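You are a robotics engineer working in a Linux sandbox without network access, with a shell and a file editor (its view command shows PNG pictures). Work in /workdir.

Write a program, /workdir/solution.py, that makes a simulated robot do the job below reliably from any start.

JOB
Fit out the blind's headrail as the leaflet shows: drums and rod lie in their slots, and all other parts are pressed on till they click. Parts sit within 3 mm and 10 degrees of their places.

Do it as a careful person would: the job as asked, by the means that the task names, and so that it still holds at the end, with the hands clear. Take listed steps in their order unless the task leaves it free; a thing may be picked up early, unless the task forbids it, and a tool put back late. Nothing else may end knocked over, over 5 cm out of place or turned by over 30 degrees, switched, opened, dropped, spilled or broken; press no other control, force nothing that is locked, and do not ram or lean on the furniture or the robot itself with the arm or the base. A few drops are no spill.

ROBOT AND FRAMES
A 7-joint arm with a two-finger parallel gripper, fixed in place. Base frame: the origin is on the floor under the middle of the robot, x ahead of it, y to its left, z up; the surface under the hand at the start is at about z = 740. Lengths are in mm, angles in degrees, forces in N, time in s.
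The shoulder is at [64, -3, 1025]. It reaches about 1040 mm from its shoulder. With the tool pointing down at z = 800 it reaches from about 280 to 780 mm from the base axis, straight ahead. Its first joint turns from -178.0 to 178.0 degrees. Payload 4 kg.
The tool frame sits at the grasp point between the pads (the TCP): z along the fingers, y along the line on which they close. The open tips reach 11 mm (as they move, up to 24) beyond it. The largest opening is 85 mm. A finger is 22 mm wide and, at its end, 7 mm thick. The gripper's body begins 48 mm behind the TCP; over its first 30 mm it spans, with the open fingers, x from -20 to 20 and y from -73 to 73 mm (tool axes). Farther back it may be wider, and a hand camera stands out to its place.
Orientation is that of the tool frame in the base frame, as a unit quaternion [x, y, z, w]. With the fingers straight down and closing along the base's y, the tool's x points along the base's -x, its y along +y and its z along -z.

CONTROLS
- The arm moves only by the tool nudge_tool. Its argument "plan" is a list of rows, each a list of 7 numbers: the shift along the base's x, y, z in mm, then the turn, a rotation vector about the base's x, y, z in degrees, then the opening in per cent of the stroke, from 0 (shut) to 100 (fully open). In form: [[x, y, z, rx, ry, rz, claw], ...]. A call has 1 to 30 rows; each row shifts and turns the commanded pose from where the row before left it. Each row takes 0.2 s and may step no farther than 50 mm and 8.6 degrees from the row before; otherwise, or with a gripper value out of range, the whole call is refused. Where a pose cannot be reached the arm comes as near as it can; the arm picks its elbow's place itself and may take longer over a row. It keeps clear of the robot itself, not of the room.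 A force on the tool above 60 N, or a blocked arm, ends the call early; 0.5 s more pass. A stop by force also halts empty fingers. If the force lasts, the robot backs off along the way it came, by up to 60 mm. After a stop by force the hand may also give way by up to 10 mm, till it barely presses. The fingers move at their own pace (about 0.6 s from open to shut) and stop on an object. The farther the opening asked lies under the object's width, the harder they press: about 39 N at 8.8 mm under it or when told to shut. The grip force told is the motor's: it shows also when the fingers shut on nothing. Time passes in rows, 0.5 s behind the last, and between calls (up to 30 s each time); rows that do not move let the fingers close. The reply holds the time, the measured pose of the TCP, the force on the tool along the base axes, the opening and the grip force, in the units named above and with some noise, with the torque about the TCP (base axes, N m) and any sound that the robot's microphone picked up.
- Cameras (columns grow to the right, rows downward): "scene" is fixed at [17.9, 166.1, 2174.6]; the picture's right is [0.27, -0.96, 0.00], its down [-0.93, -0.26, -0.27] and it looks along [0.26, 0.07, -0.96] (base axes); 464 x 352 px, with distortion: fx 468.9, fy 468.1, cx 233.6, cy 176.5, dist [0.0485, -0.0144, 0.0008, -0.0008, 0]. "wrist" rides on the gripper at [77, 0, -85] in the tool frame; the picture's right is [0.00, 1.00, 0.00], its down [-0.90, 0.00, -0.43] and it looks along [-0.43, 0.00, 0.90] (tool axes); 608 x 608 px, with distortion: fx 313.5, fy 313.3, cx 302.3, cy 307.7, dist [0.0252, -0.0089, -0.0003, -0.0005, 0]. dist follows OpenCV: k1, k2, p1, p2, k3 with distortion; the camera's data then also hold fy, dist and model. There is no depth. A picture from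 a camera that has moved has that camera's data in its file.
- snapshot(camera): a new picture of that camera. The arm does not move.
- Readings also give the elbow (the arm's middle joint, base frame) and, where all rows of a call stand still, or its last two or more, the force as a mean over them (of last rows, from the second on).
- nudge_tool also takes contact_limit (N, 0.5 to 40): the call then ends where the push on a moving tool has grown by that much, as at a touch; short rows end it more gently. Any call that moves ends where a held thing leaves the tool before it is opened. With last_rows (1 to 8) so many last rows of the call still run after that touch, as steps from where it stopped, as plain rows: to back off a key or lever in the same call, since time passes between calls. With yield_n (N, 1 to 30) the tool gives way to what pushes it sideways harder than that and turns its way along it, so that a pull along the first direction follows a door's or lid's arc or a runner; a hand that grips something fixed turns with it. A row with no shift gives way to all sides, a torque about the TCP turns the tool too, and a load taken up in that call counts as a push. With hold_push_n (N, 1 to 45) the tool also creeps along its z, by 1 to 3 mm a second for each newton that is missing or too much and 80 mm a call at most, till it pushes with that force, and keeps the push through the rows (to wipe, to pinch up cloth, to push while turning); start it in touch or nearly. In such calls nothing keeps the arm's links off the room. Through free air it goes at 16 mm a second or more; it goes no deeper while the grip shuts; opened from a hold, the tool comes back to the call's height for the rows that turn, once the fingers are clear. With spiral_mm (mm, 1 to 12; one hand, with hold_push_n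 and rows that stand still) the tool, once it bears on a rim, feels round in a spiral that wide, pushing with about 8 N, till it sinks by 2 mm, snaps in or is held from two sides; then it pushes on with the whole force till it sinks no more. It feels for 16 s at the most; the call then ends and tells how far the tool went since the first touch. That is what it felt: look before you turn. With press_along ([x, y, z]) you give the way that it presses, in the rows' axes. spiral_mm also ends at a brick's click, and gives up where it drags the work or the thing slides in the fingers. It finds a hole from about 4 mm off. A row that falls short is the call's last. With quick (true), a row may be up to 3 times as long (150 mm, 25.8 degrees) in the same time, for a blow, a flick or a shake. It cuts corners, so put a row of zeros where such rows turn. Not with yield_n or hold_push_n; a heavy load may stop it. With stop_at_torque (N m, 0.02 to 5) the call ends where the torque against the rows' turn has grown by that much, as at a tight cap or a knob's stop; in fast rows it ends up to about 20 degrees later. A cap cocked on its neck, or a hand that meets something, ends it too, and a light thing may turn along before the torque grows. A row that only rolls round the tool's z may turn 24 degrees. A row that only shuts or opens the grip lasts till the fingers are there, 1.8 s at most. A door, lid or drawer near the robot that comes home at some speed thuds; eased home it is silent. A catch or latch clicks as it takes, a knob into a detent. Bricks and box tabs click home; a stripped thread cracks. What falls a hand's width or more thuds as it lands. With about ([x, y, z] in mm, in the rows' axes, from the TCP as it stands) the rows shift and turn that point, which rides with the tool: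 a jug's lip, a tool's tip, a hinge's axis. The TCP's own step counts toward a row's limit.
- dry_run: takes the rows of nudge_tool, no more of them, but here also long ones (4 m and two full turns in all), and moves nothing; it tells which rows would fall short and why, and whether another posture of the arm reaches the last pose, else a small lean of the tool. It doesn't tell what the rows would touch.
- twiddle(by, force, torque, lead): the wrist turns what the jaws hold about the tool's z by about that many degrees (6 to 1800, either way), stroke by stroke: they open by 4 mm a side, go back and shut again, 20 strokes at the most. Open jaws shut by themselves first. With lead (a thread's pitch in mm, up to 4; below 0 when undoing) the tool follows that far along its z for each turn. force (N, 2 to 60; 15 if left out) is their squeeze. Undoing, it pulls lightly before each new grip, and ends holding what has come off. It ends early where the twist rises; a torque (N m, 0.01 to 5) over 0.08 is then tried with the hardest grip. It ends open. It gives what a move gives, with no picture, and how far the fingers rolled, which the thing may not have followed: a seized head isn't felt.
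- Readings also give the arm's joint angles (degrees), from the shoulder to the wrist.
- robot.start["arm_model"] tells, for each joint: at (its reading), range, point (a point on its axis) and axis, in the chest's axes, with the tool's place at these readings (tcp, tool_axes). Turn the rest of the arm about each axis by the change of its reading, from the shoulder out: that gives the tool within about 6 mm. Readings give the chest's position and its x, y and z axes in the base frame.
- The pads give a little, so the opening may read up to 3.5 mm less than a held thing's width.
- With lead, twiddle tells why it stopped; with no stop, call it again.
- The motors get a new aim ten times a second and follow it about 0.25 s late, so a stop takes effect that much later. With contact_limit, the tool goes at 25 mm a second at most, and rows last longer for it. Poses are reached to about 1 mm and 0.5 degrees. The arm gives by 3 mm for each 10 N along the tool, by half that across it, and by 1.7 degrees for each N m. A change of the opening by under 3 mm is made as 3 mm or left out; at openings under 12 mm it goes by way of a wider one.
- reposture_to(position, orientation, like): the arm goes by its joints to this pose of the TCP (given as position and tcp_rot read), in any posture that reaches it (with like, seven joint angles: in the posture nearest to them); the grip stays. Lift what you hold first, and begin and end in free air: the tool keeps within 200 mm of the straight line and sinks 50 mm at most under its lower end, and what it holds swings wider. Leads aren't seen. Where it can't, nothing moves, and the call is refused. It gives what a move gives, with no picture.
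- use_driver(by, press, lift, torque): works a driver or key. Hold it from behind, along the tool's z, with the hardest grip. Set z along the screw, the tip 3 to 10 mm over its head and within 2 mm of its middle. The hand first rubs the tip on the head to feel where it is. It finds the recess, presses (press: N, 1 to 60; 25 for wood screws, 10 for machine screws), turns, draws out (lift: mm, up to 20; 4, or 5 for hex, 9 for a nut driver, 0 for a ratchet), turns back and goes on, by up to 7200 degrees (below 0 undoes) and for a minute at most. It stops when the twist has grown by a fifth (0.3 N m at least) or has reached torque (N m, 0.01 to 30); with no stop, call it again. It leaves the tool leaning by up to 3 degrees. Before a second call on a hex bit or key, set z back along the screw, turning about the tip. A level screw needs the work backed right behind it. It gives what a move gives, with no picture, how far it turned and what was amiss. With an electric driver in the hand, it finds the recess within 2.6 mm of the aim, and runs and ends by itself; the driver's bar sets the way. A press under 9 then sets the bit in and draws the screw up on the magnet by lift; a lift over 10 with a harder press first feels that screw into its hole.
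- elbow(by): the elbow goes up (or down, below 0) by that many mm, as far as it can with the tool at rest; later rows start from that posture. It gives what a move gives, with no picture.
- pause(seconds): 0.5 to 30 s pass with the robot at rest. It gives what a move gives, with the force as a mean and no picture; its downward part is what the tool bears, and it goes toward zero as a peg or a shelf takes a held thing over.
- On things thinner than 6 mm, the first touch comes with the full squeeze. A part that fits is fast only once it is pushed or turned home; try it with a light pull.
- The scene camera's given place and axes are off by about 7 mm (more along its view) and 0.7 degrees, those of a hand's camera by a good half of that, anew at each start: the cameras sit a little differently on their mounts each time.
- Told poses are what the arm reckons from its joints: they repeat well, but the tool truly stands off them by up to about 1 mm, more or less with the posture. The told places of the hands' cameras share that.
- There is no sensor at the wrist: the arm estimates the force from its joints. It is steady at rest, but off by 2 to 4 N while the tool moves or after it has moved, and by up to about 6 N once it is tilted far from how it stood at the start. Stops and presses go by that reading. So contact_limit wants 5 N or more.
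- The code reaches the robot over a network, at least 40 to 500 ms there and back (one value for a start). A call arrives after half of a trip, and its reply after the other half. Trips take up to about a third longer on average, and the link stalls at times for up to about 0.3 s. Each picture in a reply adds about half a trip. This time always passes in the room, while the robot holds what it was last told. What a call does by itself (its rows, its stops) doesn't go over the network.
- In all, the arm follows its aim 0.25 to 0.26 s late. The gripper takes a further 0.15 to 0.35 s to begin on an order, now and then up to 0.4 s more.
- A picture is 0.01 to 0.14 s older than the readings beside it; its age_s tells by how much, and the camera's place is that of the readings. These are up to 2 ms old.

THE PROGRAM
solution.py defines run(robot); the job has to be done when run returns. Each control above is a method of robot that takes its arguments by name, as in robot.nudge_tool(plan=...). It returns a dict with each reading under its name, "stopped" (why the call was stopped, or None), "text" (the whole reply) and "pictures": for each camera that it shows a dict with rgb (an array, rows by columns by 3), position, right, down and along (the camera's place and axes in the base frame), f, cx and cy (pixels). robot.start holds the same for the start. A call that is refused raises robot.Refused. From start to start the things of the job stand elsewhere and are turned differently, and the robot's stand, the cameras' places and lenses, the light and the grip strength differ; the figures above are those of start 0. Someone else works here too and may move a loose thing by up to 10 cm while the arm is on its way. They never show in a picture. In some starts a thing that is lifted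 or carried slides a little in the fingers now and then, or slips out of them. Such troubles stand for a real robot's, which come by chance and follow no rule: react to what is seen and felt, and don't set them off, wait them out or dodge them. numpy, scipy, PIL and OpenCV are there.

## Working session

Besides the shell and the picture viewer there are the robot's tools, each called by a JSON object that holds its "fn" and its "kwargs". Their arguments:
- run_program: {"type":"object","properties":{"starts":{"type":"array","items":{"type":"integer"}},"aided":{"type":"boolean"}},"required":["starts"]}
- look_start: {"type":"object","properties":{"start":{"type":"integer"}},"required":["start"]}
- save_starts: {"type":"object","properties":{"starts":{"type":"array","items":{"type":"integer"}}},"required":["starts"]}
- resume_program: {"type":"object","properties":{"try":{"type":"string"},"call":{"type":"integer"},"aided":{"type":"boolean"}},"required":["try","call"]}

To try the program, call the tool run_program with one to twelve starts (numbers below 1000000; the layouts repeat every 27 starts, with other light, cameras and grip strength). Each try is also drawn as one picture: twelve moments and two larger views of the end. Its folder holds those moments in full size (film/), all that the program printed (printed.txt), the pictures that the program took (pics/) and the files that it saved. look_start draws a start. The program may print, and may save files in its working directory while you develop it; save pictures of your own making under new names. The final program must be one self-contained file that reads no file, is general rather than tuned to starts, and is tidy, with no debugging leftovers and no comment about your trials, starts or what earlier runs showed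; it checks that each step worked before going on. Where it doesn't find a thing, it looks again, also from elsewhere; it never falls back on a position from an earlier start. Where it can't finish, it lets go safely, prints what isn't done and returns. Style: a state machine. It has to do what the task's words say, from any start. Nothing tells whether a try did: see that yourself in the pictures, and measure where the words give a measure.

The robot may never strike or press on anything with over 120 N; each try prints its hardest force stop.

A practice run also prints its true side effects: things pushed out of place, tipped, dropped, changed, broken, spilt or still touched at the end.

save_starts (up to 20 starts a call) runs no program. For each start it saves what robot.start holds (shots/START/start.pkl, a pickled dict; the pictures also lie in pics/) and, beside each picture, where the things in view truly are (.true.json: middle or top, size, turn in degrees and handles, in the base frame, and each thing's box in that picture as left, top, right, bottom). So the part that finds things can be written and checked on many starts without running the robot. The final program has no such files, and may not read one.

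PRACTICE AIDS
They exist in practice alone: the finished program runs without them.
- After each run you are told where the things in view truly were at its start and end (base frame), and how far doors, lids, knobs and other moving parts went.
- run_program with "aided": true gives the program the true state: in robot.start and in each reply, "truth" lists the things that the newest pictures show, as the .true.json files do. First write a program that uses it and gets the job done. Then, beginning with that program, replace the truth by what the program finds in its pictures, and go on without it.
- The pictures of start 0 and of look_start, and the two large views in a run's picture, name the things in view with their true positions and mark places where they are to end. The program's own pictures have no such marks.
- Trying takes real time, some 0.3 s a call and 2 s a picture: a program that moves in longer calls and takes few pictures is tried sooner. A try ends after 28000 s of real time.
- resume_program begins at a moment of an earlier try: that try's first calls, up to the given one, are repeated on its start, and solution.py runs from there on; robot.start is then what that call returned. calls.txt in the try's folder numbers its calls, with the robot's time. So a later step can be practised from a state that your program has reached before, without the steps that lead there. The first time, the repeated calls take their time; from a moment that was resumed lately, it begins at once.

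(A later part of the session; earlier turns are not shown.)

```bash
cd /workdir; cat src/00_head.py src/10_shapes.py src/20_view.py
```

```text
"""Fit out a blind's headrail.

The program finds the rail, calibrates the hand camera on the rail and the finger pads, and
surveys the table. It then fits the parts in the leaflet's order: each is stood upright if it
lies otherwise, taken from above, lined up with its seat by sight, put in and checked.

Lengths are in mm, angles in degrees, and poses are 4 x 4 matrices in the base frame.
The rail's frame has its origin on the table under the rail's middle, x from the TILT end to
the LOCK end and y to the back. A part's frame has the same axes when it sits in the rail, and
its origin in the middle of its underside.
"""
import collections
import enum
import functools
import itertools
from dataclasses import astuple, dataclass, replace

import cv2
import numpy as np
from numpy.linalg import inv, norm
from scipy.spatial import ConvexHull
from scipy.spatial.transform import Rotation

TABLE = 740.0
X, Y, Z = np.eye(3)


class Trouble(Exception):
    """A step did not work out."""


# ------------------------------------------------------------------------------------ geometry

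def unit(v):
    v = np.asarray(v, float)
    return v / norm(v, axis=-1, keepdims=True)


def shift(*offset):
    pose = np.eye(4)
    pose[:3, 3] = np.hstack(offset)
    return pose


def turn(vector):
    """The pose that turns by a rotation vector."""
    pose = np.eye(4)
    pose[:3, :3] = cv2.Rodrigues(np.radians(np.asarray(vector, float)))[0]
    return pose


def frame(origin, z, x):
    """The pose with this z axis and an x axis as near as possible to the given one."""
    z = unit(z)
    x = unit(x - z * np.dot(x, z))
    pose = shift(origin)
    pose[:3, :3] = np.c_[x, np.cross(z, x), z]
    return pose


def apply(pose, points):
    return np.asarray(points, float) @ pose[:3, :3].T + pose[:3, 3]


def raised(pose, height):
    return shift(0, 0, height) @ pose


def twist(step):
    """The pose for a shift and a rotation vector, given as six numbers."""
    return shift(step[:3]) @ turn(step[3:])


def difference(start, end):
    """The shift and the rotation vector from one pose to another, in their common axes."""
    rotation = Rotation.from_matrix(end[:3, :3] @ start[:3, :3].T)
    return np.r_[end[:3, 3] - start[:3, 3], rotation.as_rotvec(degrees=True)]


def moved(pose, way):
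    """A pose after a shift and a turn about its own origin, given as in difference()."""
    return shift(way[:3]) @ turned(pose, way[3:], pose[:3, 3])


def turned(pose, vector, point):
    """A pose after a turn about a point."""
    return shift(point) @ turn(vector) @ shift(-point) @ pose


def angle_between(a, b):
    return np.degrees(np.arccos(np.clip(np.dot(unit(a), unit(b)), -1, 1)))


def span(low, high, step):
    """Evenly spaced values from low to high, at most a step apart."""
    return np.linspace(low, high, int(np.ceil((high - low) / step - 1e-9)) + 1)


def grid(*axes):
    return np.stack(np.meshgrid(*axes, indexing='ij'), -1).reshape(-1, len(axes))


# -------------------------------------------------------------------------------------- shapes

def prism(profile, low, high, axis=0):
    """A convex profile drawn out along an axis, as its two rings of corners."""
    profile = np.array(profile, float)
    return np.array([np.insert(profile, axis, end, axis=1) for end in (low, high)])


def box(x0, x1, y0, y1, z0, z1):
    return prism([(y0, z0), (y1, z0), (y1, z1), (y0, z1)], x0, x1)


def ring(radius, a=0.0, b=0.0, sides=8):
    """A regular polygon whose sides lie at this distance from the point (a, b)."""
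    angles = (np.arange(sides) + 0.5) * 2 * np.pi / sides
    return np.c_[np.cos(angles), np.sin(angles)] * radius / np.cos(np.pi / sides) + [a, b]


def mirrored(pieces, axis):
    return list(pieces) + [piece * (1 - 2 * np.eye(3)[axis]) for piece in pieces]


def sides_of(loop):
    return list(zip(loop, np.roll(loop, -1, axis=0)))


class Shape:
    """A union of convex prisms. Marks are painted outlines; trim is round and has another colour."""

    def __init__(self, pieces, step=1.5, marks=(), trim=()):
        self.body, self.trim, self.marks, self.step = pieces, list(trim), marks, step
        self.pieces = self.body + self.trim
        self.corners = np.vstack([piece.reshape(-1, 3) for piece in self.pieces])
        self.centre = (self.corners.min(0) + self.corners.max(0)) / 2
        self.radius = norm(self.corners - self.centre, axis=1).max()

    def planes(self):
        return [np.unique(ConvexHull(piece.reshape(-1, 3)).equations.round(5), axis=0)
                for piece in self.pieces]

    def sample(self, segments):
        points, ways = [np.empty((0, 3))], [np.empty((0, 3))]
        for a, b in segments:
            length = norm(b - a)
            if length > 1.5:
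                count = max(1, int(length / self.step))
                points.append(a + np.outer((np.arange(count) + 0.5) / count, b - a))
                ways.append(np.tile((b - a) / length, (count, 1)))
        return np.vstack(points), np.vstack(ways)

    def edges(self):
        """Points along the creases and marks, and the edges' directions there."""
        points, ways = self.sample([segment for a, b in self.body
                                    for segment in sides_of(a) + sides_of(b) + list(zip(a, b))])
        u = unit(np.cross(ways, [0.3, 0.5, 0.81]))
        v = np.cross(ways, u)
        filled = np.mean([self.contains(points + 0.2 * (np.cos(a) * u + np.sin(a) * v))
                          for a in np.arange(24) * np.pi / 12 + 0.01], axis=0)
        crease = (abs(filled - 0.5) > 0.07) & (filled < 0.9)
        painted, along = self.sample([side for mark in self.marks for side in sides_of(mark)])
        return np.vstack([points[crease], painted]), np.vstack([ways[crease], along])

    def skin(self, step):
        """Points all over the pieces' faces, about a step apart."""
        points = []
        for a, b in self.pieces:
            middle = a.mean(0)
            rims = [np.vstack([np.linspace(p, q, int(norm(q - p) / step) + 2)[:-1] for p, q in
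                               sides_of(middle + (a - middle) * scale)])
                    for scale in 1 - np.arange(0, 1, step / norm(a - middle, axis=1).max())]
            way = b[0] - a[0]
            points += [rims[0] + way * t for t in span(0, 1, step / norm(way))]
            points += [rim + way * t for rim in rims[1:] for t in (0, 1)]
        return np.vstack(points)

    def surface(self):
        """Points spread evenly over the outside, and the outward normals there."""
        points, normals = [], []
        for piece, planes in zip(self.pieces, self.planes):
            for plane in planes:
                face = frame(-plane[:3] * plane[3], plane[:3], np.array([0.99, 0.1, 0.1]))
                flat = apply(inv(face), piece.reshape(-1, 3))
                spots = apply(face, grid(*[np.arange(flat[:, k].min() + 0.5, flat[:, k].max(), self.step)
                                           for k in (0, 1)], [0]))
                spots = spots[(spots @ planes[:, :3].T + planes[:, 3]).max(1, initial=-1) < 0.01]
                spots = spots[~self.contains(spots + 0.1 * plane[:3])]
                points.append(spots)
                normals.append(np.tile(plane[:3], (len(spots), 1)))
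        return np.vstack(points), np.vstack(normals)

    def daylight(self):
        """Directions all round, and how much light each point of the surface gets from each."""
        points, normals = self.surface
        ways = unit(np.array([w for w in grid(*[(-1, -0.4, 0.4, 1)] * 3) if abs(w).max() == 1]))
        return ways, np.array([np.maximum(normals @ way, 0) * ~self.hides(points, 1e4 * way) for way in ways])

    def contains(self, points):
        return np.any([(points @ p[:, :3].T + p[:, 3]).max(1) < 0 for p in self.planes], axis=0)

    def hides(self, points, eye):
        """Which points the shape hides from an eye, all in the shape's frame."""
        length = norm(eye - points, axis=1)
        ways = (eye - points) / length[:, None]
        hidden = np.zeros(len(points), bool)
        near = norm(np.cross(self.centre - points, ways), axis=1) < self.radius
        points, ways, length = points[near], ways[near], length[near]
        for planes in self.planes if near.any() else ():
            rate = planes[:, :3] @ ways.T
            rate[abs(rate) < 1e-9] = 1e-9
            reach = -(planes[:, :3] @ points.T + planes[:, 3:] + 0.02) / rate
            enter = np.where(rate < 0, reach, 0).max(0)
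            hidden[near] |= enter + 0.02 < np.where(rate > 0, reach, length).min(0)
        return hidden


def cradle_shape():
    horn = prism([(8.2, 14.4), (24.35, 14.4), (24.35, 30.1), (9.5, 30.1), (8.2, 28)], 13.55, 17)
    wall = [box(13.55, 17, -24.35, 24.35, 3.6, 14.4)] + mirrored([horn], 1)
    return Shape([box(-17, 17, -24.35, 24.35, 0, 3.6)] + mirrored(wall, 0))


def gear_shape():
    foot = [(-23.2, 0), (23.2, 0), (24.5, 1.2), (24.5, 18.7), (-24.5, 18.7), (-24.5, 1.2)]
    cheek = [(3.5, 18.7), (24.5, 18.7), (24.5, 46), (5.05, 46), (3.5, 44)]
    return Shape([prism(foot, -14.95, 14.95), box(-14.95, -10.3, -3.5, 3.5, 18.7, 44.8)]
                 + mirrored([prism(cheek, -14.95, 14.95)], 1))


def lock_shape():
    return Shape([box(-15.9, 15.9, -24.35, 24.35, 0, 29.9)]
                 + mirrored([box(-15.9, 15.9, 12.8, 24.35, 29.9, 45.7)], 1),
                 trim=mirrored([prism(ring(4, 8, 38.2), -12.8, 12.8, 1)], 0))


def drum_shape():
    def slotted(r, low, high):
        flat = max(r * np.tan(np.pi / 8), 3.6)
        half = np.add([(3.5, -r), (flat, -r), (r, -flat), (r, flat), (flat, r), (3.5, r)], (0, 13.5))
        return mirrored([prism(half, low, high)], 1) + [box(low, high, -3.5, 3.5, 13.5 - r, 10.4)]
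    return Shape(slotted(13.5, -12.5, 12.5) + mirrored(slotted(7.5, 12.5, 19), 0))


def clip_shape():
    leg = [(15.3, 0), (16.8, 0), (16.8, 18.25), (13.95, 18.25), (13.95, 1.8)]
    return Shape([box(-11.9, 11.9, -16.8, 16.8, 18.25, 21), box(-11.9, 11.9, -5.9, 5.9, 21, 32.65)]
                 + mirrored([prism(leg, -11.9, 11.9)], 1))


def brace_shape():
    plate = [(-22.7, 0), (22.7, 0), (24.8, 1.9), (24.8, 47.55), (-24.8, 47.55), (-24.8, 1.9)]
    return Shape([prism(plate, -6.9, 6.9)])


def hook_shape():
    leg = [(2.95, 0), (4.9, 0), (4.9, 18), (1.8, 18), (1.8, 1.45)]
    return Shape([box(-9.9, 9.9, -4.9, 4.9, 18, 29.7), box(-9.9, 9.9, -17.95, -4.9, 0, 2.9),
                  box(-9.9, 9.9, -17.95, -15.1, 2.9, 10.75)] + mirrored([prism(leg, -9.9, 9.9)], 1))


RAIL_END, RAIL_INSIDE, RAIL_OUTSIDE, RAIL_FLOOR, RAIL_TOP = 280, 25.8, 28.4, 18, 56.8
DRUM_SEATS, GEAR_SEAT, LOCK_SEAT = (-155, 0, 155), -222, 223.5
BRACE_SEATS, HOOK_SEATS = (-269, 269), (-195, -50, 195)
ROD_STORE = (0, 107, 16)        # where the rod lies when it is on its rests


def rail_shape():
    """The rail with its ribs and labels, in its holders."""
    pieces = [box(-RAIL_END, RAIL_END, -RAIL_OUTSIDE, RAIL_OUTSIDE, 15, RAIL_FLOOR)]
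    pieces += mirrored([box(-RAIL_END, RAIL_END, RAIL_INSIDE, RAIL_OUTSIDE, RAIL_FLOOR, RAIL_TOP)], 1)
    holder = [box(105, 155, -65, 65, 0, 15)] + mirrored([box(105, 155, RAIL_OUTSIDE, 40, 15, 26)], 1)
    pieces += mirrored(holder, 0)
    labels = []
    for seats, half, label in ((DRUM_SEATS, 17, 17), ((GEAR_SEAT,), 15, 15),
                               ((LOCK_SEAT,), 16, 15.5), (BRACE_SEATS, 7, None)):
        for x in seats:
            rib = box(half + 0.4, half + 3, -12, 12, RAIL_FLOOR, RAIL_FLOOR + 7)
            pieces += [piece + X * x for piece in mirrored([rib], 0)]
            if label:
                labels.append(np.array([(x + side * label, RAIL_INSIDE - 0.1, z) for side, z
                                        in ((-1, 41), (1, 41), (1, 53.8), (-1, 53.8))]))
    rib = box(11.4, 13.2, -RAIL_OUTSIDE - 2.5, -RAIL_OUTSIDE, 38, RAIL_TOP)
    pieces += [piece + X * x for x in HOOK_SEATS for piece in mirrored([rib], 0)]
    return Shape(pieces, 3.5, labels)


RAIL = rail_shape()
RESTS = Shape(mirrored([box(142, 158, 90, 130, 0, 16)], 0) + [box(-142, 142, 118, 130, 0, 8)], 3.5)
LEAFLET = Shape([prism([(0, 0), (150, 263), (300, 0)], -211, 211)], 8)
LEAFLET_SPACE = Shape([prism([(-12, 0), (138, 275), (310, 275), (310, 0)], -222, 222)])


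# ------------------------------------------------------------------------------------- gripper

def tip_depth(opening):
    """How far the finger tips stand beyond the TCP."""
    return np.sqrt(57.5 ** 2 - (opening / 2 - 5.7) ** 2) - 33.6


def pad_pieces(opening):
    tip = tip_depth(opening)
    face = np.add([(-11, -37.4), (11, -37.4), (11, -3.4), (8, 0), (-8, 0), (-11, -3.4)], (0, tip))
    return mirrored([prism(face, opening / 2, opening / 2 + 6.8, 1)], 1)


def finger_pieces(opening):
    at = (opening / 2, tip_depth(opening))
    back = np.add([(6.8, -7), (12.5, -13), (14, -21), (6.8, -21)], at)
    knuckle = np.add([(6.8, -20), (14, -20), (30, -46), (6.8, -46)], at)
    return pad_pieces(opening) + mirrored([prism(back, -8, 8), prism(knuckle, -11, 11)], 1)


def link_pieces(opening):
    y, tip = opening / 2, tip_depth(opening)
    inner = [(y + 1, tip - 38), (y + 14, tip - 38), (y + 14, tip - 48), (22, -84), (4, -80)]
    outer = [(y + 14, tip - 38), (y + 32, tip - 46), (63 + y / 5, -58 - y / 2), (62 + y / 5, -94), (22, -94)]
    return mirrored([prism(inner, -20, 20), prism(outer, -15, 15)], 1) + [prism(ring(38), -140, -62, 2)]


WRIST_AND_CAMERAS = Shape([prism(ring(48), -360, -140, 2), box(38, 102, -25, 25, -125, -70),
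                           box(40, 95, -50, 50, -190, -135)])


@functools.lru_cache(maxsize=None)
def gripper_shape(opening):
    """The gripper in the tool's frame."""
    return Shape(finger_pieces(opening) + link_pieces(opening) + WRIST_AND_CAMERAS.pieces[:1])


@functools.lru_cache(maxsize=None)
def gripper_skin(opening):
    """Points on the fingers, and points on the rest of the hand."""
    return (Shape(finger_pieces(opening)).skin(3),
            np.vstack([Shape(link_pieces(opening)).skin(6), WRIST_AND_CAMERAS.skin(14)]))

# ------------------------------------------------------------------------------------ pictures

def camera_pose(picture):
    return frame(picture['position'], picture['along'], np.array(picture['right'], float))


class Mount:
    """Where the hand camera sits in the tool's frame: as told, and as calibrated."""

    def __init__(self, tool, picture):
        self.told = inv(tool) @ camera_pose(picture)
        self.pose = self.told.copy()


class View:
    """A picture freed of distortion. Views of the hand camera follow its calibration."""

    def __init__(self, picture, mount=None, opening=None):
        self.focal = np.array([picture['f'], picture.get('fy', picture['f'])])
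        self.centre = np.array([picture['cx'], picture['cy']])
        lens = np.vstack([np.c_[np.diag(self.focal), self.centre], Z])
        rgb = np.asarray(picture['rgb'], np.uint8)
        self.size = rgb.shape[1::-1]
        maps = cv2.initUndistortRectifyMap(lens, np.array(picture.get('dist', np.zeros(5)), float),
                                           None, lens, self.size, cv2.CV_32FC1)
        self.rgb = cv2.remap(rgb, *maps, cv2.INTER_CUBIC, borderMode=cv2.BORDER_REPLICATE)
        self.told, self.mount, self.opening = camera_pose(picture), mount, opening
        self.tool = self.told @ inv(mount.told) if mount else None

    @property
    def pose(self):
        return self.tool @ self.mount.pose if self.mount else self.told

    @property
    def eye(self):
        return self.pose[:3, 3]

    @property
    def hand(self):
        """The gripper as a list of bodies, that is, pairs of a shape and its pose."""
        return [(gripper_shape(round(self.opening, 1)), self.tool)] if self.mount else []

    def tone(self):
        return cv2.GaussianBlur(np.sqrt(self.rgb.astype(np.float32) / 255), (0, 0), 0.6)

    def soft(self):
        return cv2.GaussianBlur(self.tone.mean(2), (0, 0), 1.1)

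    def logarithm(self):
        return np.log(cv2.GaussianBlur(self.rgb.astype(np.float32), (0, 0), 0.8) + 6)

    def local(self, points):
        pose = self.pose
        return (points - pose[:3, 3]) @ pose[:3, :3]

    def project(self, points):
        local = self.local(points)
        return local[..., :2] / np.maximum(local[..., 2:], 5) * self.focal + self.centre

    def rays(self, pixels):
        plane = (np.asarray(pixels, float) - self.centre) / self.focal
        return np.insert(plane, 2, 1, axis=-1) @ self.pose[:3, :3].T

    def at_height(self, pixels, z):
        rays = self.rays(pixels)
        return self.eye + rays * (z - self.eye[2]) / np.minimum(rays[..., 2:], -1e-3)

    def frames(self, points, border=4):
        pixels = self.project(points)
        inside = (pixels > border) & (pixels < np.subtract(self.size, border + 1))
        return inside.all(-1) & (self.local(points)[..., 2] > 20)

    def shows(self, points, bodies=()):
        """Which points lie in the picture with none of these bodies before them."""
        shown = self.frames(points)
        for shape, pose in bodies:
            back = inv(pose)
            shown[shown] = ~shape.hides(apply(back, points[shown]), apply(back, self.eye))
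        return shown

    def outline(self, piece, pose):
        """The convex outline of a piece in pixels, cut off just before the camera."""
        local = self.local(apply(pose, piece.reshape(-1, 3)))
        ahead, behind = local[local[:, 2] >= 10], local[local[:, 2] < 10]
        if not len(ahead):
            return None
        cuts = [a + (b - a) * (a[2] - 10) / (a[2] - b[2]) for a in ahead for b in behind]
        local = np.vstack([ahead, *cuts])
        pixels = local[:, :2] / local[:, 2:] * self.focal + self.centre
        return cv2.convexHull(pixels.astype(np.float32))[:, 0]

    def cover(self, bodies, grow=0):
        """The pixels that these bodies cover."""
        mask = np.zeros(self.size[::-1], np.uint8)
        for shape, pose in bodies:
            for piece in shape.pieces:
                outline = self.outline(piece, pose)
                if outline is not None:
                    cv2.fillConvexPoly(mask, (outline * 8).round().astype(np.int32), 1, shift=3)
        return cv2.dilate(mask, np.ones((2 * grow + 1,) * 2, np.uint8)) > 0


def read(image, pixels, method=cv2.INTER_LINEAR):
    """An image's values at a 2-d array of pixel positions; 0 outside."""
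    return cv2.remap(image, pixels.astype(np.float32), None, method)


# -------------------------------------------------------------------------------- edge fitting

class Edges:
    """The edges of a body that a view shows, matched with the steps of tone in the picture."""

    def __init__(self, view, shape, pose, others=(), within=np.inf, behind_hand=True):
        points, ways = shape.edges
        world = apply(pose, points)
        keep = norm(world - view.eye, axis=1) < within
        keep[keep] = view.shows(world[keep], [(shape, pose), *others, *view.hand * behind_hand])
        self.view, self.points, self.ways = view, points[keep], ways[keep]

    def __len__(self):
        return len(self.points)

    def place(self, pose):
        """The points in the base frame and in the picture, and the edges' normals there."""
        world = apply(pose, self.points)
        pixels = self.view.project(world)
        along = self.view.project(world + self.ways @ pose[:3, :3].T) - pixels
        length = norm(along, axis=1) + 1e-9
        return world, pixels, np.c_[-along[:, 1], along[:, 0]] / length[:, None], length

    def match(self, pose, reach):
        """For each point: how far off the nearest strong step of tone lies, and its strength."""
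        _, pixels, normals, _ = self.place(pose)
        steps = np.arange(-reach - 1.5, reach + 1.51, 0.5)
        line = pixels[:, None] + normals[:, None] * steps[:, None]
        aside = normals[:, None, ::-1] * [1, -1]
        profile = sum(read(self.view.tone, line + k * aside, cv2.INTER_CUBIC) for k in (-1, 0, 1)) / 3
        rise = norm(profile[:, 3:] - profile[:, :-3], axis=2)
        steps = (steps[3:] + steps[:-3])[1:-1] / 2
        left, middle, right = rise[:, :-2], rise[:, 1:-1], rise[:, 2:]
        merit = np.minimum(middle, 0.15) * np.exp(-0.5 * (steps / (0.6 * reach)) ** 2)
        merit[(middle <= right) | (middle < left)] = 0
        best = np.arange(len(pixels)), merit.argmax(1)
        bend = np.minimum(left[best] - 2 * middle[best] + right[best], -1e-9)
        offsets = steps[best[1]] + 0.5 * np.clip(0.5 * (left[best] - right[best]) / bend, -1, 1)
        return offsets, np.where(merit[best] > 0, middle[best], 0)

    def equations(self, pose, reach):
        """The points, the pixels by which each moves across its edge per mm, offsets and weights."""
        world, pixels, normals, _ = self.place(pose)
        offsets, strength = self.match(pose, reach)
        view = self.view
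        slope = np.c_[normals * view.focal, -(normals * (pixels - view.centre)).sum(1)]
        slope = (slope / view.local(world)[:, 2:]) @ view.pose[:3, :3].T
        return world, slope, offsets, np.clip((strength - 0.012) / 0.05, 0, 1)

    def sharpness(self, pose, offsets):
        """For each of many shifts of the body: how strongly the tone steps across its edges."""
        world, _, normals, _ = self.place(pose)
        some = slice(None, None, len(world) // 400 + 1)
        pixels = self.view.project(world[some] + offsets[:, None])
        step = (read(self.view.soft, pixels + 2 * normals[some])
                - read(self.view.soft, pixels - 2 * normals[some]))
        return np.minimum(abs(step), 0.12).mean(1) * len(world)

    def support(self, pose):
        """For each point, from 0 to 1: how well the picture bears out the edge."""
        if not len(self):
            return np.zeros(0)
        offsets, strength = self.match(pose, 1.5)
        return np.clip((strength - 0.012) / 0.03, 0, 1) * np.exp(-0.5 * (offsets / 0.7) ** 2)


def jacobian(world, slope, pose):
    """Pixels of movement for a small shift and turn of a pose, in its own axes."""
    axes = pose[:3, :3]
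    return np.c_[slope @ axes, np.radians(np.cross(world - pose[:3, 3], slope) @ axes)]


def robust_step(rows, offsets, weights, reach, strayed, spread):
    """The step that explains most offsets, for unknowns expected within a spread of 0."""
    prior = (0.8 / np.asarray(spread, float)) ** 2
    step = np.zeros(rows.shape[1])
    for scale in (0.6, 0.4, 0.3, 0.25, 0.25):
        share = weights / (1 + ((offsets - rows @ step) / (scale * reach)) ** 2)
        step = np.linalg.solve(rows.T @ (rows * share[:, None]) + np.diag(prior),
                               rows.T @ (share * offsets) - prior * strayed)
    return step


def fit(views, shape, pose, spread, axes=None, others=(), reaches=(5, 3, 2, 1.5), within=np.inf):
    """Fit a body to the edges in some views. The spread tells how far it may be off in its six
    freedoms along these axes. Returns the pose and the support of its edges."""
    axes = np.eye(4) if axes is None else axes
    strayed, edges = np.zeros(6), []
    for count, reach in enumerate(reaches):
        if count % 2 == 0:
            edges = [e for e in (Edges(view, shape, pose, others, within) for view in views) if len(e)]
        if not edges:
            return pose, np.zeros(0)
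        world, slope, offsets, weights = map(np.concatenate, zip(*[e.equations(pose, reach) for e in edges]))
        pivot = frame(apply(pose, shape.centre), axes[:3, 2], axes[:3, 0])
        step = robust_step(jacobian(world, slope, pivot), offsets, weights, reach, strayed, spread)
        strayed += step
        pose = pivot @ twist(step) @ inv(pivot) @ pose
    return pose, np.concatenate([e.support(pose) for e in edges])


def seek(views, shape, poses, offsets, others=()):
    """Of some poses of a body, each under many shifts, the one whose edges are sharpest."""
    edges = [e for e in (Edges(view, shape, poses[len(poses) // 2], others) for view in views) if len(e)]
    if not edges:
        return poses[len(poses) // 2]
    scores = np.array([sum(e.sharpness(pose, offsets) for e in edges) for pose in poses])
    pose, offset = np.unravel_index(scores.argmax(), scores.shape)
    return shift(offsets[offset]) @ poses[pose]
```

```bash
cd /workdir; cat src/30_scene.py src/40_parts.py
```

```text
# ------------------------------------------------------------------- finding the fixed things

def paleness(view):
    """The picture's blue, in which white stands out from wood; NaN on the gripper."""
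    return np.where(view.cover(view.hand), np.nan, view.logarithm[..., 2]).astype(np.float32)


def search_bar(images, centre, cell, length, core, flank):
    """The likeliest level bar round a centre, and its score. The images are pairs of a view and
    values that are greater by 1 on the bar than beside it. Core and flank count cells across it."""
    half = 280
    axis = np.arange(-half, half) * cell
    points = (grid(axis, axis, [0]) + centre).reshape(2 * half, 2 * half, 3)
    maps = [np.where(view.frames(points), read(image, view.project(points)), np.nan).astype(np.float32)
            for view, image in images]
    best = 0, None
    for angle in np.arange(0, 180, 0.4 * cell):
        warp = cv2.getRotationMatrix2D((half, half), angle, 1)
        contrast = np.zeros(points.shape[:2], np.float32)
        for image in maps:
            image = cv2.warpAffine(image, warp, image.shape, borderValue=np.nan)
            inside, outside = (sum(np.roll(image, k, 0) for k in rows) / len(rows) for rows in (core, (-1, 1)))
            ridge = inside - np.maximum(np.roll(outside, flank, 0), np.roll(outside, -flank, 0))
            contrast = np.fmax(contrast, np.minimum(ridge, 1))
        cells = length // cell
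        score = 1.6 * cv2.blur(contrast, (cells, 1)) - 0.6 * cv2.blur(contrast, (cells + 40, 1))
        row, column = np.unravel_index(score.argmax(), score.shape)
        if score[row, column] > best[0]:
            back = cv2.invertAffineTransform(warp)
            y, x = (back @ [column, row, 1] - half) * cell
            best = score[row, column], frame(centre + [x, y, 0], Z, np.array([back[1, 0], back[0, 0], 0]))
    return best


def search_rail(views):
    """The likeliest pose of the rail, with its front to the robot, or None."""
    score, bar = search_bar([(view, paleness(view) / 0.6) for view in views], Z * (TABLE + 35),
                            4, 2 * RAIL_END, (-4, -2, 0, 2, 4), 14)
    if score < 0.5:
        return None
    return raised(bar, -35) @ turn(Z * 180 * (bar[:3, 3] @ bar[:3, 1] < 0))


def search_leaflet(views, guess, across, along, angle, step):
    """The likeliest pose of the leaflet's pale board within these bounds of a guess."""
    foot, top = LEAFLET.pieces[0][1, :2]
    up, width = unit(top - foot), foot[0]
    rim = [(X * x, -up) for x in span(15 - width, width - 15, 25)]
    rim += [(X * x + top - foot, up) for x in span(15 - width, width - 15, 50)]
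    rim += [(X * side * width + up * h, X * side) for side in (-1, 1) for h in span(15, 285, 25)]
    points, outward = map(np.array, zip(*rim))
    images = [paleness(view) for view in views]
    places = grid(span(-across, across, step), span(-along, along, step), [0]) @ guess[:3, :3].T
    poses, scores = [guess @ turn(Z * yaw) for yaw in span(-angle, angle, 0.3 * step)], []
    for pose in poses:
        contrast = np.zeros((len(places), len(points)), np.float32)
        inner, outer = (apply(pose, points + side * outward) + places[:, None] for side in (-step, step))
        for view, image in zip(views, images):
            rise = read(image, view.project(inner)) - read(image, view.project(outer))
            rise = np.where(view.frames(inner) & view.frames(outer), np.nan_to_num(rise), 0)
            contrast += np.clip(rise / 0.5, -0.5, 1)
        scores.append(np.minimum(contrast, 1.5).mean(1))
    yaw, place = np.unravel_index(np.argmax(scores), np.shape(scores))
    return shift(places[place]) @ poses[yaw]


def pad_edges(view):
    return Edges(view, Shape(pad_pieces(view.opening)), view.tool, behind_hand=False)


def locate_pads(views):
    """Shift the hand camera to where the pads appear as they do in these views."""
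    shifts = grid(*[span(-18, 18, 1.4)] * 3)
    score = sum(pad_edges(view).sharpness(view.tool, -shifts @ view.tool[:3, :3].T) for view in views)
    views[0].mount.pose = shift(shifts[score.argmax()]) @ views[0].mount.pose


def calibrate(views, rail, others=(), reaches=(5, 3, 2, 1.5, 1.5)):
    """Fit the hand camera's mount and the rail to the rail's and the pads' edges in some views,
    each of which may be a little off by itself. Returns the rail's pose and its edges' support."""
    mount, count = views[0].mount, len(views)
    spread = np.r_[[10] * 3, [0.7] * 3, 50, 50, 0.5, 0.05, 0.05, 10, [0.3] * 3 * count]
    strayed = np.zeros(len(spread))
    for reach in reaches:
        strayed[:6] = difference(np.eye(4), inv(mount.told) @ mount.pose)
        strayed[8] = rail[2, 3] - TABLE
        strayed[9:11] = np.degrees([rail[2, 1], -rail[2, 0]])
        blocks = []
        for number, view in enumerate(views):
            for edges, pose in ((Edges(view, RAIL, rail, others), rail), (pad_edges(view), view.tool)):
                if len(edges):
                    world, slope, offsets, weights = edges.equations(pose, reach)
                    rows = np.zeros((len(world), len(spread)))
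                    rows[:, :6] = -jacobian(world, slope, view.pose)
                    if pose is rail:
                        rows[:, 6:12] = jacobian(world, slope, rail)
                        rows[:, 12 + 3 * number:15 + 3 * number] = slope
                    blocks.append((rows, offsets, weights * (0.3 if pose is rail else 1 / count)))
        step = robust_step(*map(np.concatenate, zip(*blocks)), reach, strayed, spread)
        mount.pose = mount.pose @ twist(step[:6])
        rail = rail @ twist(step[6:12])
    return rail, np.concatenate([Edges(view, RAIL, rail, others).support(rail) for view in views])


# --------------------------------------------------------------------------- finding the parts

@dataclass(eq=False)
class Kind:
    """A kind of part."""
    name: str
    shape: Shape
    colour: tuple               # some tints, see likeness()
    seats: list                 # where its origin belongs, in the rail's frame
    reversible: bool = True     # it may be turned by half a turn about its z
    pressed: bool = True        # it clicks home
    plain: bool = True          # it has one colour all over
    leeway: float = 96          # a greater turn in the fingers could not be told by sight
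    least_edges: float = 0.45   # the share of its edges that shows in the fingers in any light

    @property
    def symmetries(self):
        return [np.eye(4), turn(Z * 180)][:1 + self.reversible]

    def weight_centre(self):
        volumes = [ConvexHull(piece.reshape(-1, 3)).volume for piece in self.shape.pieces]
        return np.average([piece.mean((0, 1)) for piece in self.shape.pieces], 0, volumes)

    def ups(self):
        """Its own axes that point up when it rests on a level top."""
        hull, ups = ConvexHull(self.shape.corners), []
        for plane in hull.equations:
            if all(angle_between(-plane[:3], up) > 2 for up in ups):
                foot = hull.points[hull.points @ plane[:3] + plane[3] > -0.01]
                flat = self.resting(-plane[:3])
                outline = cv2.convexHull(apply(flat, foot)[:, :2].astype(np.float32))
                if cv2.pointPolygonTest(outline, apply(flat, self.weight_centre)[:2], True) > 1.2:
                    ups.append(-plane[:3])
        return np.array(ups)

    def distinct_ups(self):
        return [up for k, up in enumerate(self.ups) if not self.reversible
                or all(angle_between(up * [-1, -1, 1], other) > 2 for other in self.ups[:k])]

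    def turn_counts(self):
        """For each way to rest: by how many turns about its own axes it can be stood upright."""
        ups = self.ups
        neighbours = (ups @ ups.T > -0.1) & ((abs(ups) + abs(ups[:, None])).min(2) < 0.05)
        counts = np.where(ups[:, 2] > 0.99, 0, 9)
        for _ in range(3):
            counts = np.minimum(counts, np.where(neighbours, counts + 1, 9).min(1))
        return counts

    def turns_left(self, up):
        return self.turn_counts[np.argmax(self.ups @ up)]

    def grounded(self, pose):
        """A pose shifted up or down until the part touches the table."""
        return raised(pose, TABLE - apply(pose, self.shape.corners)[:, 2].min())

    def settled(self, pose):
        """The pose at rest on the table if another is nearly that, else None."""
        up = pose[:3, :3] @ self.ups[np.argmax(self.ups @ pose[2, :3])]
        rest = self.grounded(turned(pose, np.degrees(np.cross(up, Z)), apply(pose, self.shape.centre)))
        return rest if angle_between(up, Z) < 4 and abs(rest[2, 3] - pose[2, 3]) < 5 else None

    def resting(self, up):
        """Its pose at the table's height with this axis up and its middle over the origin."""
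        return self.grounded(inv(frame(self.shape.centre, up, X if abs(up[0]) < 0.9 else Z)))


GREY = ((-.33, -.25, .28, .34, -.023, .045, .033, -.038, .029),
        (-.55, -.23, .26, .34, -.038, .046, .043, -.036, .030))
RED = ((-.30, .60, .10, .34, -.090, .111, .103, .038, .080),)
YELLOW = ((.07, -.12, -.11, .35, -.030, .029, .058, -.026, .048),)
BLUE = ((-.46, -.52, .67, .46, -.026, .109, -.009, -.065, .046),)
GREEN = ((-.10, -.63, -.10, .35, .015, .080, .080, .034, .040),)
ORANGE = ((-.32, .21, -.68, .47, -.094, .037, .228, -.102, .153),)
WOOD = ((-.47, .00, .01, .31, -.026, .034, .064, -.042, .040),
        (-.02, -.02, .04, .16, -.031, .032, .042, -.039, .033))
FIXTURES = ((.28, -.21, .20, .27, -.018, .033, .040, -.031, .032),
            (.00, -.05, -.06, .34, -.035, .035, .042, -.046, .052))
COLOURS = [RED, BLUE, GREEN, ORANGE, YELLOW, GREY]

CRADLE = Kind('drum cradle', cradle_shape(), GREY, [(x, 0, RAIL_FLOOR) for x in DRUM_SEATS])
GEAR = Kind('tilt gear', gear_shape(), GREY, [(GEAR_SEAT, 0, RAIL_FLOOR)], reversible=False, plain=False)
LOCK = Kind('cord lock', lock_shape(), RED, [(LOCK_SEAT, 0, RAIL_FLOOR)], plain=False)
DRUM = Kind('ladder drum', drum_shape(), YELLOW, [(x, 0, RAIL_FLOOR + 8.2) for x in DRUM_SEATS],
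            pressed=False, leeway=20, least_edges=0.28)
ROD = Kind('tilt rod', Shape([box(-217, 217, -2.95, 2.95, 0, 5.9)], 3), GREY, [(-12.5, 0, RAIL_FLOOR + 18.5)],
           pressed=False, leeway=0)
CLIP = Kind('drum clip', clip_shape(), BLUE, [(x, 0, RAIL_FLOOR + 17.3) for x in DRUM_SEATS])
BRACE = Kind('end brace', brace_shape(), GREEN, [(x, 0, RAIL_FLOOR) for x in BRACE_SEATS])
HOOK = Kind('valance hook', hook_shape(), ORANGE, [(x, -26.8, RAIL_TOP - 18) for x in HOOK_SEATS],
            reversible=False)
ORDER = [CRADLE, GEAR, LOCK, DRUM, ROD, CLIP, BRACE, HOOK]
SMALL = [kind for kind in ORDER if kind is not ROD]

ON_TABLE = (5, 5, 0.05, 0.01, 0.01, 15)     # how freely a part may be shifted and turned in a fit
AS_SEEN = (1, 1, 1, 1, 1, 1)
ANYHOW = (5, 5, 5, 10, 10, 10)
AS_GRIPPED = (1, 0.3, 0.4, 0.3, 0.4, 0.3)


@dataclass
class Match:
    """How well a picture bears out a part: a merit to compare, and two shares of at most 1."""
    merit: float
    edges: float
    colour: float
    shading: float = 0.0

    @property
    def good(self):
        """Clear edges make up for a colour that light from the table has tinged."""
        return self.edges > 0.45 and self.colour > 0.15 - 1.5 * max(self.edges - 0.5, 0)


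@dataclass(eq=False)
class Part:
    kind: Kind
    pose: np.ndarray
    match: Match = None
    clarity: float = 0.0        # 1 if it was seen in full from 200 mm
    examined: bool = False      # all ways that it could lie were compared from near by
    rough: bool = False         # its pose is good enough to take it, but not to fit it
    seat: tuple = None          # the seat that it was put in

    @property
    def body(self):
        return self.kind.shape, self.pose

    @property
    def middle(self):
        return apply(self.pose, self.kind.shape.centre)

    @property
    def up(self):
        return self.pose[2, :3]


def distinct(parts, tolerance=4):
    """The parts without those that lie nearly like an earlier one."""
    kept = []
    for part in parts:
        if all(norm(difference(part.pose @ symmetry, other.pose) * [1, 1, 1, 0.5, 0.5, 0.5]) > tolerance
               for other in kept if other.kind is part.kind for symmetry in part.kind.symmetries):
            kept.append(part)
    return kept


def likeness(image, tints):
    """The log likelihood of each pixel under the best of some tints. A pixel holds log brightness,
    red over green and blue over green, relative to the table; a tint is the mean of these and the
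    lower triangle of their spread."""
    values = []
    for tint in tints:
        spread = np.zeros((3, 3))
        spread[np.tril_indices(3)] = tint[3:]
        whiten = np.c_[inv(spread), -inv(spread) @ tint[:3]]
        distance = cv2.transform(cv2.transform(image, whiten) ** 2, np.ones((1, 3)))
        values.append(-4.5 * np.log1p(distance / 6) - np.float32(np.log(spread.diagonal()).sum()))
    return np.max(values, axis=0)


def disc(size):
    return cv2.getStructuringElement(cv2.MORPH_ELLIPSE, (2 * int(size / 2) + 1,) * 2)


class Window:
    """A piece of a view round a point, over which the image of a shape is slid."""

    def __init__(self, evidence, shape, spot, odds):
        self.view, self.shape, self.scale = evidence.view, shape, evidence.scale(spot)
        self.pixel, self.zoom = self.view.project(spot), min(1.0, 0.7 / self.scale)
        self.half = int(1.4 * shape.radius * self.scale * self.zoom) + 2
        warp = np.c_[np.eye(2), (2 * self.half + 0.5) / self.zoom - self.pixel - 0.5]
        size = (int(round((4 * self.half + 1) / self.zoom)),) * 2
        image = np.dstack([cv2.warpAffine(image, warp, size) for image in (odds, evidence.grain)])
        image = cv2.resize(image, (4 * self.half + 1,) * 2, interpolation=cv2.INTER_AREA)
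        self.image = cv2.GaussianBlur(image, (0, 0), 0.7)

    def cells(self, pixels):
        return (pixels - self.pixel) * self.zoom + self.half

    def scores(self, pose):
        """For each cell that the shape's middle is slid to: how well its outline fits the colours,
        and its edges those of the picture."""
        view, shape = self.view, self.shape
        outline = np.zeros((2 * self.half + 1,) * 2, np.float32)
        for piece in shape.pieces:
            corners = self.cells(view.project(apply(pose, piece.reshape(-1, 3))))
            cv2.fillConvexPoly(outline, cv2.convexHull((corners * 8).round().astype(np.int32)), 1, shift=3)
        stencil = outline[..., None] * np.float32([0.25 / (self.scale * self.zoom) ** 2, 0, 0, 0])
        _, pixels, normals, length = Edges(view, shape, pose, behind_hand=False).place(pose)
        column, row = np.clip(self.cells(pixels).round().astype(int), 0, 2 * self.half).T
        across = np.c_[np.zeros(len(row)), np.ones(len(row)), normals ** 2 @ [1, -1], 2 * normals.prod(1)]
        np.add.at(stencil, (row, column), across * (length * shape.step / self.scale)[:, None])
        return cv2.matchTemplate(self.image, stencil, cv2.TM_CCORR)

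    def slide(self, pose):
        """The best score of a pose when it is slid about at its height, and the pose there."""
        middle = apply(pose, self.shape.centre)
        _, score, _, cell = cv2.minMaxLoc(self.scores(shift(self.view.at_height(self.pixel, middle[2]) - middle) @ pose))
        place = self.view.at_height(self.pixel + np.subtract(cell, self.half) / self.zoom, middle[2])
        return score, shift(place - middle) @ pose


def tumbled(kind, sights, spot, rail):
    """The likeliest poses of a part near a spot that lies anyhow, on the table or in the rail. The
    sights are pairs of evidence from different sides and its odds for the part's colour."""
    def search(turns, spot, reach, step):
        windows = [Window(evidence, kind.shape, spot, 0.5 * odds) for evidence, odds in sights]
        places = spot + grid(*[span(-reach, reach, step)] * 2, span(-reach, reach, 1.5 * step))
        inside = (abs(apply(inv(rail), places)[:, :2]) < (RAIL_END, RAIL_INSIDE)).all(1)
        heights = places[:, 2] - TABLE - RAIL_FLOOR * inside
        cells, found = [window.cells(window.view.project(places))[None] for window in windows], []
        for pose in turns:
            pose = shift(spot - apply(pose, kind.shape.centre)) @ pose
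            scores = sum(read(window.scores(pose), at)[0] for window, at in zip(windows, cells))
            scores[heights < spot[2] - apply(pose, kind.shape.corners)[:, 2].min() - 4] = -np.inf
            found.append((scores.max(), Part(kind, shift(places[scores.argmax()] - spot) @ pose)))
        return [part for _, part in sorted(found, key=lambda guess: -guess[0])]

    ups = [turn(Z * 137.5 * k) @ turn(Y * np.degrees(np.arccos(z))) for k, z in enumerate(span(-1, 1, 0.016))]
    turns = [rail @ turn(Z * yaw) @ up.T for up in ups for yaw in range(0, 360, 18)
             if up[0, 2] > -0.1 or not kind.reversible]
    nudges = [turn(vector) for vector in grid(*[(-6, 0, 6)] * 3)]
    return [search([nudge @ part.pose for nudge in nudges], part.middle, 4, 1)[0]
            for part in distinct(search(turns, np.r_[spot[:2], TABLE + 46], 34, 2)[:150], 7)[:24]]


def chamfers(view, brace, others):
    """By how much each corner of a brace's face is cut off in a view, from 0.6 (sharp) to 2 mm."""
    middle = brace.pose @ shift(BRACE.shape.centre)
    face = 6.9 * np.sign(apply(inv(middle), view.eye)[0])
    a, b = np.meshgrid(*[span(-7, 3, 0.2)] * 2)
    cuts = []
    for y, z in ((-1, -1), (1, -1), (1, 1), (-1, 1)):
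        points = apply(middle, np.dstack([np.full_like(a, face), y * (24.3 + a), z * (24.3 + b)]))
        tone = read(view.tone, view.project(points), cv2.INTER_CUBIC)
        step = norm(tone - tone[(a < -3) & (b < -3)].mean(0), axis=2)
        contrast = min(step[(a > 2) & (b < -3)].mean(), step[(b > 2) & (a < -3)].mean())
        patches = cv2.connectedComponents((step < contrast / 2).astype(np.uint8))[1]
        plate = patches == patches[10, 10]
        clear = contrast > 0.06 and view.shows(points[35, 35:36], [*others, *view.hand]).all()
        cuts.append(a[plate].max() + b[plate].max() - (a + b)[plate].max() if clear else 1.3)
    return np.clip(cuts, 0.6, 2)


class Evidence:
    """What a view tells of parts. Its odds run from -1 to 1 for each colour and pixel."""

    def __init__(self, view, wood, hidden, fixtures):
        self.view, self.hidden = view, hidden
        mix = np.array([[1 / 3] * 3, [1, -1, 0], [0, -1, 1]])
        image = cv2.transform(view.logarithm, np.c_[mix, -mix @ wood])
        ground = likeness(image, WOOD) + 1
        ground = np.where(fixtures, np.maximum(ground, likeness(image, FIXTURES)), ground)
        odds = [likeness(image, colour) - ground for colour in COLOURS]
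        rival = np.maximum(np.max(odds, axis=0) - 2, 0)
        self.odds = {colour: np.clip((own - rival) / 2, -1, 1) * ~hidden for colour, own in zip(COLOURS, odds)}

    def scale(self, point):
        """Pixels per mm at a point."""
        return self.view.focal[0] / max(self.view.local(point)[2], 20)

    def clarity(self, part):
        """How near and how fully the view would show a part: 1 for all of it from 200 mm."""
        view = self.view
        points = apply(part.pose, part.kind.shape.surface[0][::20])
        column, row = view.project(points[view.frames(points)]).round().astype(int).T
        share = (~self.hidden[row, column]).sum() / len(points)
        return share ** 2 * 200 / norm(part.middle - view.eye)

    def blobs(self, colour, explained):
        """The middles of the patches in a colour that nothing explains and that could be parts."""
        mask = ((self.odds[colour] > 0.2) & ~explained).astype(np.uint8)
        mask = cv2.morphologyEx(cv2.morphologyEx(mask, cv2.MORPH_OPEN, np.ones((2, 2))), cv2.MORPH_CLOSE, disc(5))
        widest = 70 * self.view.focal[0] / max(self.view.eye[2] - TABLE - 30, 100)
        vast = cv2.boxFilter(mask.astype(np.float32), -1, (int(widest),) * 2) > 0.9
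        mask[cv2.dilate(vast.astype(np.uint8), np.ones((int(1.15 * widest),) * 2)) > 0] = 0
        _, _, stats, middles = cv2.connectedComponentsWithStats(mask)
        areas = [area / self.scale(self.view.at_height(middle, TABLE + 15)) ** 2
                 for area, middle in zip(stats[1:, cv2.CC_STAT_AREA], middles[1:])]
        return [middles[k + 1] for k in np.argsort(areas)[::-1] if areas[k] > 130]

    def odds_left(self, colour, explained):
        return np.where(explained, np.minimum(self.odds[colour], 0), self.odds[colour])

    def stands_out(self, part, explained):
        """Whether a part's colour ends at its outline."""
        around = self.view.cover([part.body], 9) & ~self.view.cover([part.body], 4) & ~explained
        return (self.odds[part.kind.colour][around] > 0.2).sum() < 0.3 * around.sum()

    def grain(self):
        """How much the picture speaks for an edge, and for its direction at the doubled angle."""
        dx, dy = (cv2.Sobel(self.view.tone, cv2.CV_32F, *order, scale=1 / 8) for order in ((1, 0), (0, 1)))
        energy = (dx * dx + dy * dy).sum(2) + 0.02 ** 2
        return np.dstack([0.4 * (1 - 0.02 ** 2 / energy) - 0.2, (dx * dx - dy * dy).sum(2) / energy,
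                          2 * (dx * dy).sum(2) / energy]).astype(np.float32)

    def judge(self, part, odds, others):
        """How well a part's edges, colour and shading match the picture."""
        view, (shape, pose) = self.view, part.body
        edges = Edges(view, shape, pose, others)
        points, normals = apply(pose, shape.surface[0]), shape.surface[1] @ pose[:3, :3].T
        facing = (unit(view.eye - points) * normals).sum(1)
        seen = facing > 0.05
        seen[seen] = view.shows(points[seen], [part.body, *others, *view.hand])
        if seen.sum() < 20 or not len(edges):
            return Match(0, 0, 0)
        pixels = view.project(points[seen])[None]
        area = facing[seen] * shape.step ** 2
        colour = read(odds, pixels)[0] @ area
        length = edges.place(pose)[3] * shape.step / self.scale(part.middle)
        support = edges.support(pose)
        ways, light = shape.daylight
        sky = np.maximum(ways @ pose[2, :3], 0) @ light[:, seen]
        tone, weight = read(view.tone, pixels)[0].mean(1), np.sqrt(area)
        model = np.c_[np.ones(len(sky)), sky / 10, normals[seen, :2]] * weight[:, None]
        gains = np.linalg.solve(model.T @ model + np.diag([0, 1e-3, 0.05, 0.05]) * area.sum(),
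                                model.T @ (tone * weight))
        unexplained = ((tone * weight - model @ gains) ** 2).sum() / area.sum()
        shading = np.sign(gains[1]) * np.log((np.cov(tone, aweights=area, bias=True) + 1e-4) / (unexplained + 1e-4))
        merit = (support - 0.35) @ length + 0.25 * colour + 0.2 * area.sum() * shading
        return Match(merit, support @ length / length.sum(), colour / area.sum(), shading)

    def refine(self, part, others, spread=ON_TABLE, axes=None, odds=None):
        """The part fitted to the edges near where it is thought to be."""
        reaches = np.maximum(np.array([3, 2, 1, 0]) * min(self.scale(part.middle), 2.5), 1.5)
        part = Part(part.kind, fit([self.view], *part.body, spread, axes, others, reaches)[0])
        part.match = self.judge(part, self.odds[part.kind.colour] if odds is None else odds, others)
        return part

    def fitness(self, part, slides):
        """For each of many shifts of a part: how well its edges and its colour fit the picture."""
        view, (shape, pose) = self.view, part.body
        edges = Edges(view, shape, pose)
        points, normals = apply(pose, shape.surface[0][::6]), shape.surface[1][::6] @ pose[:3, :3].T
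        facing = (unit(view.eye - points) * normals).sum(1)
        seen = facing > 0.1
        seen[seen] = view.shows(points[seen], [part.body])
        if not len(edges) or not seen.any():
            return np.full(len(slides), -np.inf)
        world, _, across, length = edges.place(pose)
        weights = np.c_[np.ones(len(world)), across ** 2 @ [1, -1], 2 * across.prod(1)] * length[:, None]
        grain = (read(self.grain, view.project(world + slides[:, None])) * weights).sum((1, 2))
        colour = read(self.odds[part.kind.colour], view.project(points[seen] + slides[:, None])) @ facing[seen]
        return grain / self.scale(part.middle) + 0.6 * shape.step * colour

    def held_part(self, part, others):
        """A part in the fingers, searched for how it may have slid and turned between the pads."""
        view, tool = self.view, self.view.tool
        slides = apply(turn(Y * -32), grid(span(-14, 14, 0.6), [0], span(-12, 20, 2.7))) @ tool[:3, :3].T
        pivot, guesses = tool @ shift(0, 0, tip_depth(view.opening) - 10), []
        angles = np.r_[-96:-24:6, -24:25:4, 30:97:6]
        for angle in angles[abs(angles) <= part.kind.leeway]:
            pose = pivot @ turn(Y * angle) @ inv(pivot) @ part.pose
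            score = self.fitness(Part(part.kind, pose), slides)
            guesses += [(score[k] - 0.2 * abs(angle), shift(slides[k]) @ pose) for k in np.argsort(score)[-4:]]
        unmoved = self.refine(part, others, AS_GRIPPED, tool)
        poses = [unmoved.pose]
        for _, pose in sorted(guesses, key=lambda guess: -guess[0]):
            if len(poses) < 14 and all(norm(difference(pose, other)) > 4.5 for other in poses):
                poses.append(pose)
        size = (view.cover([unmoved.body]) & ~self.hidden).sum() + 1

        def score(seen):
            colour = self.odds[part.kind.colour][view.cover([seen.body])].sum() / size
            change = difference(part.pose, seen.pose)
            surprise = 0 if seen is unmoved else 0.04 + 0.001 * norm(change[3:])
            return seen.match.edges + 0.6 * colour - surprise - 0.004 * norm(seen.middle - part.middle)

        slid = (3, 0.3, 3, 0.3, min(6, part.kind.leeway + 0.1), 0.3)
        return max([unmoved] + [self.refine(Part(part.kind, pose), others, slid, tool) for pose in poses], key=score)

    def identify(self, kinds, pixel, others, explained):
        """Of some kinds of one colour, the parts at rest on the table that explain a blob, best first."""
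        odds, guesses = self.odds_left(kinds[0].colour, explained), []
        for kind in kinds:
            window = Window(self, kind.shape, self.view.at_height(pixel, TABLE + 12), odds)
            for up in kind.distinct_ups:
                circle, kept = 180 if kind.reversible and abs(up[2]) > 0.99 else 360, []
                slid = [window.slide(turn(Z * yaw) @ kind.resting(up)) for yaw in range(0, circle, 10)]
                for score, pose in sorted(slid, key=lambda guess: -guess[0]):
                    if len(kept) < circle / 90 and all(norm(difference(pose, k)[3:]) > 25 for k in kept):
                        kept.append(pose)
                        guesses.append((score, len(kept) == 1, Part(kind, pose)))
        guesses.sort(key=lambda guess: -guess[0])
        parts = sorted((self.refine(part, others, odds=odds) for rank, (_, first, part) in enumerate(guesses)
                        if rank < 8 or first and rank < 24), key=lambda part: -part.match.merit)
        parts += [self.refine(Part(part.kind, turned(part.pose, Z * yaw, part.middle)), others, odds=odds)
                  for part in parts[:3] for yaw in (-5, 5)]
        return distinct(sorted(parts, key=lambda part: -part.match.merit))
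```

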